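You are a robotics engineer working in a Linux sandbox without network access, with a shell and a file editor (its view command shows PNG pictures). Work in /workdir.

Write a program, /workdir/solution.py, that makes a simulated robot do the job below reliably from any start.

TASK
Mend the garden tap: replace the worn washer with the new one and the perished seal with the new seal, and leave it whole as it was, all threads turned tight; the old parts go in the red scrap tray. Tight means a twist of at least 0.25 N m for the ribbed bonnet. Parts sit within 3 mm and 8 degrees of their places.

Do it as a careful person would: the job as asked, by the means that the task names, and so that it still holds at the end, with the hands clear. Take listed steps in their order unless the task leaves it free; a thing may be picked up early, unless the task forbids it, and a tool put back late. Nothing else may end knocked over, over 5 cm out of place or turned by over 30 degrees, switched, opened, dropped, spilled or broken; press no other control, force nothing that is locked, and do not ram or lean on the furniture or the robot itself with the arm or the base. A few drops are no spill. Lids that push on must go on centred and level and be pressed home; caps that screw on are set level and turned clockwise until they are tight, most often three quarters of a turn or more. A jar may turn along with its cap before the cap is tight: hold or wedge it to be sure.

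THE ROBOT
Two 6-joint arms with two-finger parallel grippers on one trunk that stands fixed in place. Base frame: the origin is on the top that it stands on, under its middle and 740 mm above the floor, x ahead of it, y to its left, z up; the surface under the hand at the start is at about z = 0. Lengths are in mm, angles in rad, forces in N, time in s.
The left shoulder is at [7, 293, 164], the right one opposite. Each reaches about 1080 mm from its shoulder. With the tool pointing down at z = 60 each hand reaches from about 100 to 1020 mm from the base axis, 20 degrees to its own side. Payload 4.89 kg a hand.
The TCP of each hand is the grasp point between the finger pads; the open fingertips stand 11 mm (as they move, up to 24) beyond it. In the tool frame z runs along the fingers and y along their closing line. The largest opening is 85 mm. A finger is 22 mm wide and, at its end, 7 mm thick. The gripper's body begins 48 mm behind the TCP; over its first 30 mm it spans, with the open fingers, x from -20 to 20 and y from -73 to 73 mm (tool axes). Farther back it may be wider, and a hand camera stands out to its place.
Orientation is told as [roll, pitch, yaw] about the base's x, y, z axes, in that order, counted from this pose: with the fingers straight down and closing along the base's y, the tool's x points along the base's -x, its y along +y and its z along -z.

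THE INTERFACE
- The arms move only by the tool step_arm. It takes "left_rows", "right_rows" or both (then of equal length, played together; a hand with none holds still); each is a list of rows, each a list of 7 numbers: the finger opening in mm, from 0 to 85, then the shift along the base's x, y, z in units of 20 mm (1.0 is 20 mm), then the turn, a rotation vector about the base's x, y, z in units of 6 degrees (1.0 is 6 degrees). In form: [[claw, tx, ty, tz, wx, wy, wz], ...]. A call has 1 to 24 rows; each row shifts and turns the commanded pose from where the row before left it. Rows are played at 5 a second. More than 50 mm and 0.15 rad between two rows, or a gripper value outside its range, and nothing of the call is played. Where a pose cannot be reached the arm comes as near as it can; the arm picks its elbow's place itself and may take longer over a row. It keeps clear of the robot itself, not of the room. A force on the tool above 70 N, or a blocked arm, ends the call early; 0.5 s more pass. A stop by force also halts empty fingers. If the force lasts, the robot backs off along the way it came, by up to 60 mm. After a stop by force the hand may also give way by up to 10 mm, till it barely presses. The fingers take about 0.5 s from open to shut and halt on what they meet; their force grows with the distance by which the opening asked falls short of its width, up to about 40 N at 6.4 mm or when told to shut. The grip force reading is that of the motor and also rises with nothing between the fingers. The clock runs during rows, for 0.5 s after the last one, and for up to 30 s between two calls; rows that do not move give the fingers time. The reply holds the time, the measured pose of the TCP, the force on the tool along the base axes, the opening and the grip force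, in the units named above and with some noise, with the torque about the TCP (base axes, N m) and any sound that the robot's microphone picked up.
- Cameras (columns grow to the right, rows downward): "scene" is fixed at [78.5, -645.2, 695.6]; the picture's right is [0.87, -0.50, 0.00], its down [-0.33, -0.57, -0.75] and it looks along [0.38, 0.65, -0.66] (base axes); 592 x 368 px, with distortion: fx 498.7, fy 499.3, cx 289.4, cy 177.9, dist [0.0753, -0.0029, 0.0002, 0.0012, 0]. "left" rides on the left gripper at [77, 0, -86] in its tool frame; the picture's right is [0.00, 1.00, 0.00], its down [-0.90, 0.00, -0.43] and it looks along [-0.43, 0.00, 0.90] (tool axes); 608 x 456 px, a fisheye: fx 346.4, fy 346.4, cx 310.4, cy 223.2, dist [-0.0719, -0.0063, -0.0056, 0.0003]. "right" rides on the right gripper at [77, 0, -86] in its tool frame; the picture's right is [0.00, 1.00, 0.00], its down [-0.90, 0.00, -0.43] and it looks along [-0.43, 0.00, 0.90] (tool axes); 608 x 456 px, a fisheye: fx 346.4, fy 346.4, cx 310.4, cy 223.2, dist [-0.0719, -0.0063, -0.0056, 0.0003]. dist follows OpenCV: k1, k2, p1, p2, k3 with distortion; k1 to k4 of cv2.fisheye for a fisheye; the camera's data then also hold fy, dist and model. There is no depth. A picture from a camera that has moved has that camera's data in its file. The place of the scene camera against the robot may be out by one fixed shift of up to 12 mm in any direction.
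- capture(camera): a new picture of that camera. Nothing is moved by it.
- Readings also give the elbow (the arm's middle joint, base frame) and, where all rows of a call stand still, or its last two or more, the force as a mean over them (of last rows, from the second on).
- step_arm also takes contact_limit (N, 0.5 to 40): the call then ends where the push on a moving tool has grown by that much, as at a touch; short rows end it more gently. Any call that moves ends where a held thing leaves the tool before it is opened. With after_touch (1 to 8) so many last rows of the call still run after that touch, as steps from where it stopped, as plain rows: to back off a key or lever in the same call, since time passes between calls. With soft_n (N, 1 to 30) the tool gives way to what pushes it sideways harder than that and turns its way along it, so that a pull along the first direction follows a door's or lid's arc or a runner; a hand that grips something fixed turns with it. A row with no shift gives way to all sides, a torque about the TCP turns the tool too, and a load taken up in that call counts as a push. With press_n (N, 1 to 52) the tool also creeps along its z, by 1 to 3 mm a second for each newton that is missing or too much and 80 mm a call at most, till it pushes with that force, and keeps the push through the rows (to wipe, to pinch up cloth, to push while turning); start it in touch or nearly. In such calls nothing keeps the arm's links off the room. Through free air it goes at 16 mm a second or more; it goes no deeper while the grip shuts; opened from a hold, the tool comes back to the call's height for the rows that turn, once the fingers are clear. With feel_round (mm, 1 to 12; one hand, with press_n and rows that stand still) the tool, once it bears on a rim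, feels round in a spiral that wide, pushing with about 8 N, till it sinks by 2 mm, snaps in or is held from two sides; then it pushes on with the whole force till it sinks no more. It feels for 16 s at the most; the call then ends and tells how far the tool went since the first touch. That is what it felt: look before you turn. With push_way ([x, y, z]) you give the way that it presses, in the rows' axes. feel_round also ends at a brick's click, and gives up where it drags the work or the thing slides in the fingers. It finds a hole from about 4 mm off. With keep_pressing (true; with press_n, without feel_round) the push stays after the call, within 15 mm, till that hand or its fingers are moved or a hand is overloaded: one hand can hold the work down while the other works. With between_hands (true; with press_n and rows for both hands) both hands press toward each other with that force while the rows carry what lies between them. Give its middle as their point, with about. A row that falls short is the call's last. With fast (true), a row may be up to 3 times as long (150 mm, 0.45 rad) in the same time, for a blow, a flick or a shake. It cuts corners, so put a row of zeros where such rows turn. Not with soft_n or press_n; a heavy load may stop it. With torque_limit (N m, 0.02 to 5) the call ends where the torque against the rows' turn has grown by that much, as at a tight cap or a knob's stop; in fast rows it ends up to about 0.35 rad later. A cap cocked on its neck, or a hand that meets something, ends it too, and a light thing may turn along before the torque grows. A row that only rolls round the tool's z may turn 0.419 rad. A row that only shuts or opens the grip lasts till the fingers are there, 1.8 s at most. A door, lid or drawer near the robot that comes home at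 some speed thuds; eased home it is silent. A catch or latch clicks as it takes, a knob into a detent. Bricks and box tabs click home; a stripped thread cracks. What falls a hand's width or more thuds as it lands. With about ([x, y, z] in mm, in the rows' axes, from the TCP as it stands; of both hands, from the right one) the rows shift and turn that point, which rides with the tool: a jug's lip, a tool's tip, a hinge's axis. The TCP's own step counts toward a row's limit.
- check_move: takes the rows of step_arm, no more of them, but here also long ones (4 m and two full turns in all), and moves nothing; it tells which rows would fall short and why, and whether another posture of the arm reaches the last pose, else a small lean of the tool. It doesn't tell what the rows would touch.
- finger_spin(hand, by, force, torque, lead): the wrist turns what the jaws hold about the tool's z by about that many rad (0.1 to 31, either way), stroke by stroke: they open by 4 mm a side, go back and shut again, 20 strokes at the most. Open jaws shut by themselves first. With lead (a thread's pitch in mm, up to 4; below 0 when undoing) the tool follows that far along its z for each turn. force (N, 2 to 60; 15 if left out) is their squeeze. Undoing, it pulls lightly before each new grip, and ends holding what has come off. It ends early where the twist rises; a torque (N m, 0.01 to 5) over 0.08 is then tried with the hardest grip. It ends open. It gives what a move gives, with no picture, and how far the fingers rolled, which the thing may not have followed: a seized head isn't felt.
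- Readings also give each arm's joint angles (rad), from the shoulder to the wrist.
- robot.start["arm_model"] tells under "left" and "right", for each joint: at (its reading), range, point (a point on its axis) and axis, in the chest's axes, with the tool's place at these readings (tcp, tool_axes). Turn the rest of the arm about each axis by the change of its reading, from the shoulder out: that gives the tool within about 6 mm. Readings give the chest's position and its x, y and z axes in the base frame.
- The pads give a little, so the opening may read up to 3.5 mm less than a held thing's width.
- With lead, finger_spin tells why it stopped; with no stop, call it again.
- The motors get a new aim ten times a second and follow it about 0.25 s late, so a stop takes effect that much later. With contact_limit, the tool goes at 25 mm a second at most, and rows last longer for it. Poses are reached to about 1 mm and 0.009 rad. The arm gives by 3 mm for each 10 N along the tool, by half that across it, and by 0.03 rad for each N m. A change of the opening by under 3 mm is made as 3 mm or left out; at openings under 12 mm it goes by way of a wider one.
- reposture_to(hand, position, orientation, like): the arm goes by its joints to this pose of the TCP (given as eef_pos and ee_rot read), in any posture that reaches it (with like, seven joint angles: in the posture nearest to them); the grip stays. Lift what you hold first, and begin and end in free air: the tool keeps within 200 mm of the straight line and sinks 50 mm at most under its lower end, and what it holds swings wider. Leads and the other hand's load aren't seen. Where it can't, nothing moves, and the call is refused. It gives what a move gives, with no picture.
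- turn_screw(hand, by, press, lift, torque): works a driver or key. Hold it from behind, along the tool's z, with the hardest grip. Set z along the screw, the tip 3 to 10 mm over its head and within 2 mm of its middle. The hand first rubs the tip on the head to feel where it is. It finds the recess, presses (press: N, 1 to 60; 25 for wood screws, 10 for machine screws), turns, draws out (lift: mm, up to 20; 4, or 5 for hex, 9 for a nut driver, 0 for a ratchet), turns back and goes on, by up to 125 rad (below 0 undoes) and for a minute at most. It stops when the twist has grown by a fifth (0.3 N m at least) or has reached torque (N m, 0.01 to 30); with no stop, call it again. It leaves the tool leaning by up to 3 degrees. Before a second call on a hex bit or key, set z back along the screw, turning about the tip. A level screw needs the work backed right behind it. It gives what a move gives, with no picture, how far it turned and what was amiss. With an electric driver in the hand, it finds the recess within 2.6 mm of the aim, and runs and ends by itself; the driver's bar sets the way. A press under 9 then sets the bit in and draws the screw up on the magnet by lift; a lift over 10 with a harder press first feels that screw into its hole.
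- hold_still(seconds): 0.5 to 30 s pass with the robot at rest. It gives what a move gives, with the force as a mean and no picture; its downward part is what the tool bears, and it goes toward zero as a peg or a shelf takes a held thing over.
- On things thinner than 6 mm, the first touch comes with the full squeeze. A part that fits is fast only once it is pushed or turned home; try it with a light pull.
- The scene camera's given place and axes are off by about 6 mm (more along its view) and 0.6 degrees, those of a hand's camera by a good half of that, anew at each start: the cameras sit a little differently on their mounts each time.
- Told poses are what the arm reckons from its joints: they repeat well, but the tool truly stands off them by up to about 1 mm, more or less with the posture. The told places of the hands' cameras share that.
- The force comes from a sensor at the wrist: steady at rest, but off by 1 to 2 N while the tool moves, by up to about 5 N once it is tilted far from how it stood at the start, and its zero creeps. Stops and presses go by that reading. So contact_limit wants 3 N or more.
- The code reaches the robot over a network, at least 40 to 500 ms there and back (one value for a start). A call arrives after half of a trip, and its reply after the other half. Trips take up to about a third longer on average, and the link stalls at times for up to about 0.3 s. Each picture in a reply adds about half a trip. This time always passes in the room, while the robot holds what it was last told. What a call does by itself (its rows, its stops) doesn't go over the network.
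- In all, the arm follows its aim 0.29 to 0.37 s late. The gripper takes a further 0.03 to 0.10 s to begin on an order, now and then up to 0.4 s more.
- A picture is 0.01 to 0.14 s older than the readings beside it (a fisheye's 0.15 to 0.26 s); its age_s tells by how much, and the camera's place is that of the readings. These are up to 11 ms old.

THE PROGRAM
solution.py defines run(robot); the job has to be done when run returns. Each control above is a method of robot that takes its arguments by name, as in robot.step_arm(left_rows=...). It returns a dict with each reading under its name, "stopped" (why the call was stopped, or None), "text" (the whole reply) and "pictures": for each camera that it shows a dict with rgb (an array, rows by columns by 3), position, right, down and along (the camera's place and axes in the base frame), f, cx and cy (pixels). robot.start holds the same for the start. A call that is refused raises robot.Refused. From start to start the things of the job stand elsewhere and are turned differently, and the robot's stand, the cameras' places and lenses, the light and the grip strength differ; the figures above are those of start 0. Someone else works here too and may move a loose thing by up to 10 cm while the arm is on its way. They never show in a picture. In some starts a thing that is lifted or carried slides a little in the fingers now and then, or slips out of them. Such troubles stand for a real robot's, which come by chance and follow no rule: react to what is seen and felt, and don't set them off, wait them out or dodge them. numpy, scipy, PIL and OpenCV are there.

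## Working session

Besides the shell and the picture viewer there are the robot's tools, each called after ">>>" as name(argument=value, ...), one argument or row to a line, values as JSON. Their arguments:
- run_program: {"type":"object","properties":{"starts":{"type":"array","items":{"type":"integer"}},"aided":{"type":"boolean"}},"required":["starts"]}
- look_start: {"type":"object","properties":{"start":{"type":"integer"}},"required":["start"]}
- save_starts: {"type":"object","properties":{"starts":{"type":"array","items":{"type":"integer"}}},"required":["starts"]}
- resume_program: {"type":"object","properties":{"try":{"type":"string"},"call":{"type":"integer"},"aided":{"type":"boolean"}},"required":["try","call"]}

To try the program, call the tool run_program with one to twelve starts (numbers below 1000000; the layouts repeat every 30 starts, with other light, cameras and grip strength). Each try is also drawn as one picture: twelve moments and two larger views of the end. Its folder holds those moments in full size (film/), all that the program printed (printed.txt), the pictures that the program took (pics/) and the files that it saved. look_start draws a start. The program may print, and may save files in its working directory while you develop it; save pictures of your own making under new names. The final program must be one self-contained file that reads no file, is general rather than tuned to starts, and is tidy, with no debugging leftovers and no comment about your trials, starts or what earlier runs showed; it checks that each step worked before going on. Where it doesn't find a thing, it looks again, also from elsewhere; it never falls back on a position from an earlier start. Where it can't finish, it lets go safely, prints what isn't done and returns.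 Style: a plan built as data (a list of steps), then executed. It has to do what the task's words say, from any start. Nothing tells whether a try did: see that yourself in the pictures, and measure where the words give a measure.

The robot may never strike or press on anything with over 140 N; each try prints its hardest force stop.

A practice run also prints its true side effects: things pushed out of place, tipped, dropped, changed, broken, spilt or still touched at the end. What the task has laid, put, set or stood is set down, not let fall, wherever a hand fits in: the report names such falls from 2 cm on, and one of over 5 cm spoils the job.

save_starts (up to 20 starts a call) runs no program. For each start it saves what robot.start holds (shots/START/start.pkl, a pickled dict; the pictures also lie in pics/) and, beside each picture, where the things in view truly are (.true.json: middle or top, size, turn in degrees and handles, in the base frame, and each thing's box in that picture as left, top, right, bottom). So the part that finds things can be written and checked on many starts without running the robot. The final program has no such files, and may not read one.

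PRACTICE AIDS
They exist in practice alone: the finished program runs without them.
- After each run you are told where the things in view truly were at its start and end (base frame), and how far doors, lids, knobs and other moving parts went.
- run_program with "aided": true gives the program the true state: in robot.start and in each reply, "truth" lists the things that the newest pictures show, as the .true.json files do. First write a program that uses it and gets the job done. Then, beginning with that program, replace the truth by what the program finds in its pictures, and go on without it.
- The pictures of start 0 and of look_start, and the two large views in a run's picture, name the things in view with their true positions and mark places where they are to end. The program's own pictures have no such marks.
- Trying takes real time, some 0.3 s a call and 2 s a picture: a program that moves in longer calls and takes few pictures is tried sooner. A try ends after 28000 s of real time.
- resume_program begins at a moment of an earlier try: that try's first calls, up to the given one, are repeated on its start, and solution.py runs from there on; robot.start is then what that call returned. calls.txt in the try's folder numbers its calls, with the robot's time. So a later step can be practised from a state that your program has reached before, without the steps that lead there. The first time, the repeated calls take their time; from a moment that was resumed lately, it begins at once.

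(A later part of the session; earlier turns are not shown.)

```bash
cd /workdir && sed -n 620,1200p solution.py
```

```text
VANTAGES = [((330, -190), 0.0), ((190, -170), 0.0), ((200, 130), 0.0), ((330, 110), 0.0)]
MORE_VANTAGES = [((300, -60), 3.0), ((320, -330), 0.0), ((260, -160), -1.6), ((280, 60), 1.6), ((450, -40), 0.0)]
OVERHEAD, LEAFLET_TOP = 330.0, 275.0
WRIST = 224.0         # how far the wrist is behind the TCP
INNER_REACH = 248.0   # how close it can come to the arm's base
LEAN_CAMERA_UP, LEAN_CAMERA_DOWN = 1.0, 0.7
LEANS = np.linspace(-LEAN_CAMERA_DOWN, LEAN_CAMERA_DOWN, 5)


def sample(chart, points):
    cells = (np.asarray(points)[..., :2] - GRID[0, 0, :2]) / CELL
    return ndimage.map_coordinates(chart, np.moveaxis(np.atleast_2d(cells), -1, 0), order=1, mode="nearest")


def sideways(lean, yaw):
    """How much a hand leans along the line on which its fingers close."""
    return (lean @ unit(yaw + np.pi / 2)) ** 2


def hand_balls(goal, opening):
    """Spheres (x, y, z, radius) that hold the hand and its camera in a pose."""
    half = opening / 2
    finger = [(0, half + 4, 10 - fingertip(opening), 10), (0, half + 7, 5, 13),
              (0, half + 18, 30, 15), (0, half / 2 + 36, 60, 19)]
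    body = [(0, 0, 75, 35), (0, 0, 125, 45), (-45, 0, 105, 25), (-77, 0, 98, 28)]
    balls = np.array(finger + [(x, -y, z, radius) for x, y, z, radius in finger] + body, float)
    return np.column_stack([goal[:3] + turn_of(goal).apply(balls[:, :3]), balls[:, 3]])


def arm_balls(goal, base):
    """Spheres that hold the wrist's links and the forearm when the hand is in a pose."""
    axis = leaning(goal[4:]).apply(UP)
    wrist = goal[:3] + WRIST * axis
    hinge = unit(bearing(wrist - base) + np.arccos(min(133 / apart(wrist, base), 1.0)))
    link = np.cross(hinge, axis)
    joint = wrist - 100 * link / np.linalg.norm(link)
    end = joint - 133 * hinge
    span = at(base, 164.0) - end
    bend = np.arccos(np.clip((span @ span + 392 ** 2 - 425 ** 2) / (2 * 392 * np.linalg.norm(span)), -1, 1))
    forearm = Rotation.from_rotvec(hinge * bend).apply(span / np.linalg.norm(span))
    centres = [wrist - 50 * axis, wrist, joint, (joint + end) / 2, end, end + 80 * forearm, end + 160 * forearm]
    return np.column_stack([centres, [50, 62, 62, 55, 62, 48, 48]])


class Bench:
    """What is known of the bench, and how the hand gets about and looks at things."""

    def __init__(self, robot):
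        self.robot = robot
        self.hand = Hand(robot, "right")
        self.base = at(robot.start["arm_model"]["right"]["point"][0], 0.0)
        self.parts = tap_parts()
        self.mount = np.zeros(6)
        self.tap = self.heading = self.home = self.across = self.tray = self.tray_way = self.bobbin = None
        self.free = self.room = None
        self.held = self.held_foot = self.held_axis = None
        self.balked = []

    # -- what stands where

    def on_tap(self, part):
        """Whether the part is in the tap, or was dropped over it and has not been seen since."""
        return part.place == "tap" or part.place == "lost" and part.foot[2] > 60

    def lose(self, part, point):
        """Notes that a part went astray near a point; if that is by the tap, it may have fallen into it."""
        part.place, part.axis = "lost", UP
        part.foot = at(self.tap, part.loose) if apart(point, self.tap) < 48 else at(point, 0.0)

    def tap_top(self):
        tops = [part.foot[2] + part.shape.height for part in self.parts.values() if self.on_tap(part)]
        return max(tops + [NECK_RIM + 6])

    def cruise(self):
        """The height at which fingers and load pass over the tap."""
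        return self.tap_top() + 22.0 + max(26.0, self.held.grip + 4 if self.held else 0.0)

    def floor_at(self, point):
        """The height of what a thing rests on at this point."""
        if apart(point, self.bobbin) < 12:
            return BOBBIN_TOP
        if within(point, self.tray, self.tray_way, (63, 43)):
            return TRAY_FLOOR
        board = self.tap + np.mean(BOARD_ENDS) * unit(self.heading)
        return BOARD_TOP if within(point, board, self.heading, (np.ptp(BOARD_ENDS) / 2, BOARD_HALF_WIDTH)) else 0.0

    def on_bobbin(self, part):
        """Whether a part is on the bobbin, or rests so high that the bobbin must have been moved there."""
        floor = self.floor_at(part.foot)
        return floor == BOBBIN_TOP or part.foot[2] - part.shape.rise(tilt_of(part.axis)) > floor + 12

    def backdrops(self):
        """Pieces that hold the wooden things, and the tray."""
        if self.bobbin is None:
            return [], []
        board = block(self.tap, self.heading, BOARD_ENDS, BOARD_HALF_WIDTH, (0, BOARD_TOP))
        tray = block(self.tray, self.tray_way, (-66, 66), 46, (0, TRAY_RIM))
        return [board, at(self.bobbin, BOBBIN_PLATE / 2) + 45 * ROUND], [tray]

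    def clutter(self, but):
        """Pieces that hold the tap and all parts but one."""
        pieces = [*BODY.pieces(self.tap, UP, None), block(self.tap, self.heading, (-68, 0), 9, (34, 80)),
                  block(self.tap, self.heading, (0, 110), 13, (56, 84))]
        for part in self.parts.values():
            if part is not but and part.place not in ("lost", "hand"):
                pieces += list(part.shape.pieces(part.foot, part.axis, at(part.foot, OVERHEAD)))
        return pieces

    def obstacles(self, but):
        """Spheres that hold the tap, the edges of board and tray, the bobbin block and all parts but one."""
        balls = [(*at(self.tap, z), 22) for z in np.arange(20, self.tap_top() - 15, 12)]
        balls += [(*at(self.tap + d * unit(self.heading), z), 18) for d in range(-55, 111, 15) for z in (30, 68)]
        along, across = unit(self.tray_way), unit(self.tray_way + np.pi / 2)
        rim = [*product(np.linspace(-64, 64, 14), (-44, 44)), *product((-64, 64), range(-40, 41, 10))]
        balls += [(*at(self.tray + a * along + b * across, TRAY_RIM - 5), 5) for a, b in rim]
        if but.foot[2] < 60 and self.floor_at(but.foot) != BOARD_TOP:
            along, across = unit(self.heading), (BOARD_HALF_WIDTH - 5) * unit(self.heading + np.pi / 2)
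            edges = product(np.arange(*BOARD_ENDS, 10) + 4, (1, -1))
            balls += [(*at(self.tap + a * along + b * across, 5), 5) for a, b in edges]
        if apart(but.foot, self.bobbin) > 20:
            balls.append((*at(self.bobbin, -12), 40))
        for part in self.parts.values():
            if apart(part.foot, but.foot) > 8 and part.place in ("bench", "tray") and isinstance(part.shape, Lathe):
                heights = np.arange(5, part.shape.height, 15)
                balls += [(*(part.foot + part.axis * height), part.shape.radius) for height in heights]
        return np.array(balls, float)

    def chart(self, views):
        """Maps how far each point of the bench is from anything (free) and from anything tall (room)."""
        def votes(colour):
            return np.sum([view.shows(colour, GRID) for view in views], axis=0)

        lit = np.sum([view.read(~view.mask("dark"), GRID) for view in views], axis=0)
        behind = GRID[..., 0] > self.tap[0] + 70
        leaflet = ndimage.binary_opening(votes("bare") <= lit / 2, np.ones((11, 11))) & behind
        bare = (votes("bare") > 0) & ~leaflet
        self.free = CELL * ndimage.distance_transform_edt(bare)
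        along = (GRID - self.tap) @ unit(self.heading)
        board = (np.abs(along - 32) < 115) & (np.abs((GRID - self.tap) @ unit(self.heading + np.pi / 2)) < 55)
        tray = grow(ndimage.binary_opening(votes("red") > lit / 2, np.ones((7, 7))), 5)
        islands, _ = ndimage.label(ndimage.binary_opening(~bare & ~board & ~tray, iterations=2, border_value=1))
        coast = np.unique([*islands[0], *islands[-1], *islands[:, 0], *islands[:, -1]])
        tall = np.isin(islands, coast[coast > 0])
        self.room = CELL * (ndimage.distance_transform_edt(~tall) - ndimage.distance_transform_edt(tall))

    # -- reach and clearance

    def mid_yaw(self, point):
        """The yaw in the middle of the wrist's range over this point."""
        return bearing(point - self.base) - np.arcsin(min(127.0 / apart(point, self.base), 0.9))

    def yaws(self, point, first=0.0, every=np.pi / 12):
        """The yaws that the wrist has over a point, out of those that are so far apart."""
        yaws = first + every * np.arange(-40, 41)
        return yaws[np.abs(yaws - self.mid_yaw(point)) < 2.85]

    def lean_at(self, point):
        """Close to the arm's base the wrist has to lean outwards."""
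        lean = np.clip((INNER_REACH - apart(point, self.base)) / (WRIST + 18), 0.0, 0.6)
        return tipped(unit(bearing(point - self.base)), lean)

    def gaps(self, balls, part):
        """How far each sphere is from the tall things and from everything but one part."""
        obstacles = self.obstacles(part)
        low = (np.linalg.norm(balls[..., None, :3] - obstacles[:, :3], axis=-1) - obstacles[:, 3]).min(axis=-1)
        tall = np.maximum(sample(self.room, balls) + 0.25 * balls[..., 2], balls[..., 2] - LEAFLET_TOP)
        return np.minimum(low, tall) - balls[..., 3]

    def crowding(self, goals, part):
        """For each pose of the hand at work on a part, how close the hand and the arm come to other things."""
        hand = self.gaps(np.array([hand_balls(goal, self.hand.opening) for goal in goals]), part)
        balls = np.array([arm_balls(goal, self.base) for goal in goals])
        arm = np.minimum(np.where(balls[..., 0] > 280, self.gaps(balls, part), np.inf), balls[..., 2] - balls[..., 3])
        tight = np.maximum(16.0 - hand, 0.0) ** 2 + 20 * np.maximum(2.0 - hand, 0.0) ** 2
        return tight.sum(axis=1) + 40 * np.sum(np.maximum(15.0 - arm, 0.0) ** 2, axis=1)

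    def balks(self, goal):
        """How often a grip has failed with the fingers placed much as in this pose."""
        turns = [(turn_of(goal).inv() * turn_of(other)).as_matrix() for other in self.balked if apart(goal, other) < 25]
        return sum(turn[1, 1] ** 2 + turn[2, 2] ** 2 > 1.8 for turn in turns)

    def straddles(self, goal):
        """Whether the fingers would have the tray's wall between them."""
        tips = goal[:3] + turn_of(goal).apply([(0, side * self.hand.opening / 2, -24) for side in (1, -1)])
        return tips[0, 2] < TRAY_RIM and sum(within(tip, self.tray, self.tray_way, (65, 45)) for tip in tips) == 1

    def cramp(self, goal):
        """By how much the wrist is too close to the arm's base in a pose."""
        return max(INNER_REACH - 12 - apart(goal[:3] + WRIST * leaning(goal[4:]).apply(UP), self.base), 0.0)

    def costs(self, options, part):
        """What speaks against each option; an option is a penalty and one pose or more."""
        crowding = iter(self.crowding([goal for _, *goals in options for goal in goals], part))
        return [penalty + 2500 * self.balks(goals[0]) + 9000 * self.straddles(goals[0])
                + sum(next(crowding) + 2000 * self.cramp(goal) for goal in goals) for penalty, *goals in options]

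    def choose(self, options, part):
        """The first pose of the best option that is in reach."""
        for _, *goals in (options[index] for index in np.argsort(self.costs(options, part))[:60]):
            if all(self.hand.reaches(*self.route(goal), shifted(goal, -6 * UP)) for goal in goals):
                return goals[0]
        if part is not self.held:
            part.place, self.balked = "lost", [goals[0], goals[0]]
        raise Trouble(f"no pose for the {part.name} is in reach")

    def route(self, goal):
        """Waypoints: up, across and down, and over the top of anything tall on the way."""
        start = self.hand.aim
        if apart(goal, start) < 15 and np.abs(goal[3:] - start[3:]).max() < 0.3:
            return [goal]
        height = self.cruise()
        if self.room is not None:
            room = sample(self.room, np.linspace(start, goal, 30))
            height = OVERHEAD if room.min() < min(30.0, room[0] - 5, room[-1] - 5) else height
        return [at_height(end, height) for end in (start, goal) if end[2] < height - 1] + [goal]

    # -- moving

    def go(self, goal, rest=1):
        poses = [self.hand.aim]
        for corner in self.route(goal):
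            only_rolls = np.abs(np.delete(corner - poses[-1], 3) * [1, 1, 1, 100, 100]).max() < 0.8
            poses += line(poses[-1], corner, swing=0.39 if only_rolls else 0.14)
        arrived = self.hand.play(poses[1:] + [goal] * rest, free=True)
        self.check_hold()
        if not arrived and (self.hand.stopped or np.linalg.norm(self.hand.point - goal[:3]) > 3):
            raise Trouble("the arm did not get there")

    def align(self, goal):
        """Goes to a pose and takes out what is left of the arm's own error."""
        self.go(goal)
        for _ in range(2):
            if apart(self.hand.point, goal) > 0.45:
                self.hand.aim[:2] = self.hand.point[:2]
                self.hand.move(goal, rest=1)

    def descend(self, goal, limit=3.0, slow=12.0):
        """Comes down to a pose, slowly at the end; tells whether it met something on the way."""
        way = goal[:3] - self.hand.aim[:3]
        near = shifted(goal, -way * min(1.0, slow / max(np.linalg.norm(way), 1e-6)))
        self.hand.play(line(self.hand.aim, near, step=5.0) + line(near, goal, step=1.5), contact_limit=limit)
        self.check_hold()
        return bool(self.hand.stopped)

    def feel_down(self, goal, part):
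        """Comes down to a pose from high up, very slowly where it is crowded; tells whether it met something."""
        self.align(at_height(goal, self.cruise()))
        return self.descend(goal, slow=70.0 if self.crowding([goal], part)[0] > 300 else 12.0)

    def rise(self):
        if self.hand.aim[2] < self.cruise():
            self.go(at_height(self.hand.aim, self.cruise()), rest=0)

    def check_hold(self):
        """Notices when the held part has slipped; if the jaws have caught it anew, it is set down."""
        part, hand = self.held, self.hand
        least = part.width - part.shape.give - 1 if part else 0.0
        if part and (hand.width < least or "left the tool" in hand.text):
            foot = self.in_hand()[0]
            hand.grip(0.0)
            if hand.width < least:
                self.held = None
                self.lose(part, foot)
                if hand.width > 2.5:
                    self.descend(at_height(hand.aim, 20.0))
                hand.grip(part.opening)
                raise Trouble(f"the {part.name} slipped out of the fingers")

    def in_hand(self):
        """Where the held part's foot is, and its axis."""
        foot, axis = self.hand.turn.apply([self.held_foot, self.held_axis])
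        return self.hand.point + foot, axis

    # -- looking

    def look(self):
        return View(self.hand.picture(), self.mount, self.hand.fingers(), *self.backdrops())

    def views_from(self, vantages):
        """Goes to one high place after another and yields what is seen there."""
        for point, yaw in vantages:
            self.rise()
            self.hand.opening = self.hand.opening if self.held else 85.0
< truncated lines 284-313 >
... for, of the part's colour and about its size."""
        size, spots = np.hypot(2 * part.shape.radius, 0.7 * part.shape.height), []
        for outline in view.blobs(part.shape.colour, self.clutter(part)):
            middle, radius = cv2.minEnclosingCircle(np.float32(view.on_level(outline, perch + 12)[:, :2]))
            touching = isinstance(part.shape, Lathe) and 1.7 * size < 2 * radius < 3.2 * size
            middle = view.on_level(thickest(outline), perch + 12) if touching else middle
            fits = touching or 0.5 * size < 2 * radius < 1.7 * size
            if fits and apart(middle, view.origin) < 450 and self.on_bench(view, at(middle, 0.0)):
                spots.append(at(middle, 0.0))
        return spots

    def recognise(self, views, part, spot, perch=0.0):
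        """The fit of a part that rests near a spot, on the bench or caught at about the height perch, or None."""
        shape, hidden = part.shape, self.clutter(part)
        strays = filter(None, (self.strays(view, part, perch) for view in views))
        near = [min(spots, key=lambda stray: apart(stray, spot)) for spots in strays]
        near = [stray for stray in near if apart(stray, spot) < 45]
        if not views or not near and isinstance(shape, Lathe):
            return None
        spot = np.median(near or [spot], axis=0)
        floor = perch or self.floor_at(spot)
        guesses = shape.guesses(views, spot, floor)
        fits = [Fit(views, shape, foot, axis, LEVEL, (UP,), hidden, blurs=(4.0,)) for foot, axis in guesses]
        fit = max(fits, key=lambda fit: fit.overlap)
        if isinstance(shape, Ring) or perch or fit.overlap < 0.7:
            fit = Fit(views, shape, fit.foot, fit.axis, (*LEVEL, UP), (*LEVEL, UP), hidden, blurs=(5.0, 3.0, 1.5))
        else:
            fit = Fit(views, shape, fit.foot, fit.axis, LEVEL, (UP,), hidden, blurs=(2.0, 1.2))
        if isinstance(shape, Ring) and floor == BOARD_TOP:   # seen from one side only, it may seem aslant
            flat = Fit(views, shape, at(fit.foot, BOARD_TOP + shape.cord), hidden=hidden, blurs=(5.0, 2.5, 1.5))
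            fit = flat if flat.overlap > fit.overlap - 0.15 else fit
        plain = fit.merit > 0.72 and fit.overlap > (0.55 if fit.seen > 0.35 else 0.7)
        partial = fit.alone > 0.92 and fit.seen > 0.5 and fit.overlap > 0.3
        if perch:
            return fit if plain and 60 < fit.middle[2] < 170 and 8 < apart(fit.middle, self.tap) < 45 else None
        return fit if (plain or partial) and -4 < fit.middle[2] < 45 else None

    def study(self, part, spot):
        """Looks at a spot from several sides; if the part is there, notes how it lies and gives the views."""
        views, shape = self.views_round(spot, part), part.shape
        perches = (0.0, NECK_RIM, NECK_RIM + 23) if apart(spot, self.tap) < 48 else (0.0,)
        fits = filter(None, (self.recognise(views, part, spot, perch) for perch in perches))
        fit = max(fits, key=lambda fit: fit.overlap, default=None)
        if fit is None:
            return []
        part.foot, part.axis = fit.foot, fit.axis
        if shape is WHEEL and abs(fit.axis[2]) > 0.9:
            top = fit.middle + shape.height / 2 * UP
            part.axis = -UP if np.mean([view.shows_bore(top) for view in views]) > 0.4 else UP
            part.foot = fit.middle - shape.height / 2 * part.axis
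        extent = shape.pieces(part.foot, part.axis, at(part.foot, OVERHEAD))
        part.place = "tray" if within(extent, self.tray, self.tray_way, (67, 47)) else "bench"
        return views

    def search(self, part, *earlier):
        """Finds a part that may have been dropped or moved: where it was last or earlier, then from further off."""
        part.place, tried = "lost", [part.foot, *(spot for spot in earlier if apart(spot, part.foot) > 25)]
        views = next(filter(None, (self.study(part, spot) for spot in tried)), [])
        near = part.foot + max(0.0, 290 - apart(part.foot, self.base)) * unit(bearing(part.foot - self.base))
        for view in () if views else self.views_from([(near, 0.0)] + VANTAGES + MORE_VANTAGES):
            for spot in sorted(self.strays(view, part), key=lambda spot: apart(spot, tried[0]))[:3]:
                if all(apart(spot, other) > 25 for other in tried):
                    tried.append(spot)
                    views = self.study(part, spot)
                    if views:
                        return views
        if not views:
            self.lose(part, self.tap)
            raise Trouble(f"the {part.name} is not to be seen")
        return views

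    def sight(self, part):
        """Whether the part shows upright about where it should; notes exactly where."""
        fit = Fit([self.look()], part.shape, part.foot, blurs=(5.0, 2.5, 1.2))
        if fit.score > 0.8 and fit.alone > 0.7 and fit.seen > 0.5 and apart(fit.foot, part.foot) < 12:
            part.foot = fit.foot
        else:
            part.place = "lost"
        return part.place != "lost"


# ----------------------------------------------------------------------------------- handling

class Handling(Bench):
    """Picking parts up, however they lie, and setting them down."""

    def grasp(self, part):
        """Shuts the jaws on a part; tells whether it is in them."""
        hand = self.hand
        hand.grip(0.0)
        if abs(hand.width - part.width) > part.shape.give:
            hand.grip(part.opening)
            self.balked.append(hand.aim)
            return False
        self.balked.clear()
        self.held, part.place = part, "hand"
        self.held_foot, self.held_axis = hand.turn.inv().apply([part.foot - hand.point, part.axis])
        if isinstance(part.shape, Lathe):
            self.held_foot[1] = self.held_axis[1] = 0.0
            self.held_axis /= np.linalg.norm(self.held_axis)
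        part.twist -= hand.pose[3]
        return True

    def carrying(self, foot, yaw, axis=UP):
        """The hand's pose that puts the held part there."""
        level = Rotation.from_rotvec(UP * yaw)
        turn = Rotation.align_vectors([axis], [level.apply(self.held_axis)])[0] * level
        return pose_from(foot - turn.apply(self.held_foot), turn, yaw)

    def release(self, place, opening=None):
        """Lets go of the held part and lifts the fingers clear of it."""
        part, (foot, axis) = self.held, self.in_hand()
        tilt = min(part.shape.rests, key=lambda rest: abs(rest - tilt_of(axis)))
        part.foot = at(self.tap, part.seat) if place == "tap" else at(foot, self.floor_at(foot) + part.shape.rise(tilt))
        part.axis, part.place, part.twist = tipped(unit(bearing(axis)), tilt), place, part.twist + self.hand.pose[3]
        self.held = None
        if place == "lost":
            self.lose(part, foot)
        self.hand.grip(opening or part.opening)
        self.hand.lift(max(part.foot[2] + part.shape.height + 32 - self.hand.aim[2], 20.0), step=10.0)

    def grasp_in_tap(self, part, yaw):
        goal = pose(part.foot + part.grip * UP, yaw)
        self.rise()
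        self.hand.opening = part.opening
        self.align(at_height(goal, self.tap_top() + 32))
        return not self.descend(goal, limit=5.0, slow=2.0) and self.grasp(part)

    def draw_out(self):
        """Pulls the held part slowly up, clear of the tap."""
        part = self.held
        self.hand.lift(self.tap_top() + 6 - self.in_hand()[0][2], step=4.0)
        self.check_hold()
        if self.hand.force[2] < -8:
            self.release("tap")
            raise Trouble(f"the {part.name} does not come off")

    def pick_up(self, part, just_seen=False):
        """Grips a part that stands upright; tells whether it is in hand."""
        def astride(yaw):
            return pose(part.foot + (part.grip - 20) * UP + 20 * lean, yaw, lean)

        def penalty(yaw):
            return 5 * abs(wrap(yaw - part.twist - self.heading, np.pi)) + 2 * abs(yaw) + 4000 * sideways(lean, yaw)

        lean, self.hand.opening = self.lean_at(part.foot), part.opening
        goal = self.choose([(penalty(yaw), astride(yaw)) for yaw in self.yaws(part.foot)], part)
        self.go(at_height(goal, part.foot[2] + max(part.shape.height + 62, 105)))
        if not self.sight(part) and not just_seen:
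            return False
        goal = astride(goal[3])
        self.align(at_height(goal, part.foot[2] + part.shape.height + 36))
        part.place = "lost"
        if self.descend(goal, limit=4.0, slow=4.0):
            self.balked.append(goal)
            return False
        return self.grasp(part)

    def aslant(self, part, foot, axis, way, lean, yaw):
        """The pose for gripping a toppled part by its waist, with the hand leaning towards a direction."""
        waist, hand_axis = foot + part.waist * axis, tipped(unit(way), lean)
        lowest = foot[2] - part.shape.rise(tilt_of(axis)) + 11 * np.sin(lean) + 1.0
        tip = at(waist - 10 * np.sin(lean) * unit(way), max(lowest, waist[2] - 5))
        return pose(tip + fingertip(part.width) * hand_axis, yaw, hand_axis)

    def turn_up(self, part):
        """Grips a toppled part aslant, so that leaning back stands it up; or carries it to where that can be done."""
        leans = [(0, LEAN_CAMERA_UP, 0.0), (20, LEAN_CAMERA_DOWN, np.pi), (1500, 0.0, 0.0), (1500, 0.0, np.pi)]
        leans += [(1800, lean, flip) for lean in (-0.35, 0.35) for flip in (0.0, np.pi)]
        ways = [bearing(part.axis)] if tilt_of(part.axis) < 2.7 else np.arange(12) * FLAT
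        self.rise()
        self.hand.opening = part.opening
        options = [(penalty, self.aslant(part, part.foot, part.axis, way, lean, yaw)) for way in ways
                   for penalty, lean, flip in leans for yaw in self.yaws(part.foot, way + flip, 2 * np.pi)]
        if self.feel_down(self.choose(options, part), part):
            self.hand.lift(1.5)
        if self.grasp(part):
            self.hand.lift(20.0, step=5.0)
            self.check_hold()
            self.put_aside()
        part.place = "lost"

    def ways_round(self, part):
        """Options for getting the fingers round a part, whichever way it lies."""
        middle, supple = part.foot + part.axis * part.shape.height / 2, isinstance(part.shape, Ring)
        sides = 2 if 0 < part.shape.height < self.hand.opening - 8 else 1
        floor = max(self.floor_at(middle), middle[2] - 7 if middle[2] > 60 else 0.0)
        facing = part.axis * np.copysign(1.0, part.axis[2]) if supple and floor < 50 else self.lean_at(middle)
        for yaw, lean in product(self.yaws(middle, bearing(part.axis)), LEANS):
            oblique = (tilt_of(part.axis) > 0.3) * abs(np.sin(sides * (yaw - bearing(part.axis))))
            axis = tipped(unit(yaw), lean)
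            penalty = 700 * np.linalg.norm(axis - facing) + 3000 / sides * oblique + 3 * abs(yaw)
            for aside in (-6.5 * np.sign(lean),) if supple else (0.0, 5.0, -5.0):
                tip = at(middle + aside * unit(yaw), floor + 1 + 11 * abs(np.sin(lean)))
                yield penalty + 30 * abs(aside), pose(tip + fingertip(self.hand.opening - 14) * axis, yaw, axis)

    def ways_to_nip(self, seal):
        """Options for nipping the top of a seal that stands steeply."""
        for yaw, lean in product(self.yaws(seal.foot, bearing(seal.axis) + np.pi / 2, np.pi), LEANS):
            axis = tipped(unit(yaw), lean)
            spoke = axis - (axis @ seal.axis) * seal.axis
            top = seal.foot + seal.shape.middle * spoke / np.linalg.norm(spoke)
            yield 700 * abs(lean) + 3 * abs(yaw), pose(top + (fingertip(seal.opening) - 8) * axis, yaw, axis)

    def winkle_out(self, part):
        """Takes a part in a tight corner any way that the fingers fit, and lays it on a bare spot."""
        def options(opening):
            hand.opening = opening
            return list(self.ways_to_nip(part) if steep else self.ways_round(part))

        hand, supple, across = self.hand, isinstance(part.shape, Ring), 2 * part.shape.radius
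        steep = supple and abs(part.axis[2]) < 0.7
        thinnest = 2.0 if supple else 2 * part.shape.outline[:, 0].min() - 1.5
        self.rise()
        openings = [part.opening] if steep else [across + 14, max(across, part.shape.height) + 14]
        opening = min(openings, key=lambda opening: min(self.costs(options(opening), part)) + 5 * opening)
        goal = self.choose(options(opening), part)
        back, part.place = 40 * leaning(goal[4:]).apply(UP), "lost"
        self.balked.append(goal)
        if self.feel_down(shifted(goal, back), part):
            return
        if self.descend(goal):
            hand.lift(1.5)
        hand.grip(31.0 if supple and not steep else 0.0, rows=3)
        low = hand.aim
        if hand.width < thinnest or hand.touches(shifted(low, back), step=5.0, limit=10.0) or hand.width < thinnest:
            hand.touches(low, step=5.0)
            hand.grip(opening)
            hand.touches(shifted(low, back), step=5.0, limit=10.0)
            return
        extent = part.shape.pieces(part.foot, part.axis, at(part.foot, OVERHEAD))
        hang = max(fingertip(hand.width), np.max((low[:3] - extent) @ back) / np.linalg.norm(back))
        self.held = load = replace(part, grip=hang + 10, width=hand.width, opening=opening)
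        self.held_foot, self.held_axis = -hang * UP, UP
        self.put_aside()
        self.lose(part, load.foot)

    def locate(self, part):
        """Finds a part; if it cannot be gripped as it lies, first moves a part that is in the way, or else itself."""
        views = self.search(part)
        for move in range(3):
            propped = isinstance(part.shape, Ring) and abs(part.axis[2]) < 0.85 and part.place != "tray"
            failures = sum(apart(goal, part.foot) < 70 for goal in self.balked)
            stuck = not move and failures > 1 and (part.toppled or not self.on_bobbin(part))
            if not (stuck or propped or part.foot[2] > 60):
                break
            beside = [other for other in self.parts.values() if other is not part and other.place == "bench"
                      and isinstance(other.shape, Lathe) and not other.toppled and apart(other.foot, part.foot) < 55]
            spot = part.foot
            if beside and self.pick_up(beside[0]):
                self.put_aside()
            else:
                self.winkle_out(part)
            views = self.search(part, spot)
        return views

    def fetch(self, part):
        """Takes a part in hand, upright, from wherever it is."""
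        for _ in range(8):
            if self.on_tap(part) and self.grasp_in_tap(part, self.across):
                self.draw_out()
                return
            views = self.locate(part) if part.place in ("tap", "lost") or part.toppled else []
            if part.toppled:
                self.turn_up(part)
            elif self.pick_up(part, just_seen=bool(views)):
                return
        raise Trouble(f"the {part.name} could not be picked up")
```

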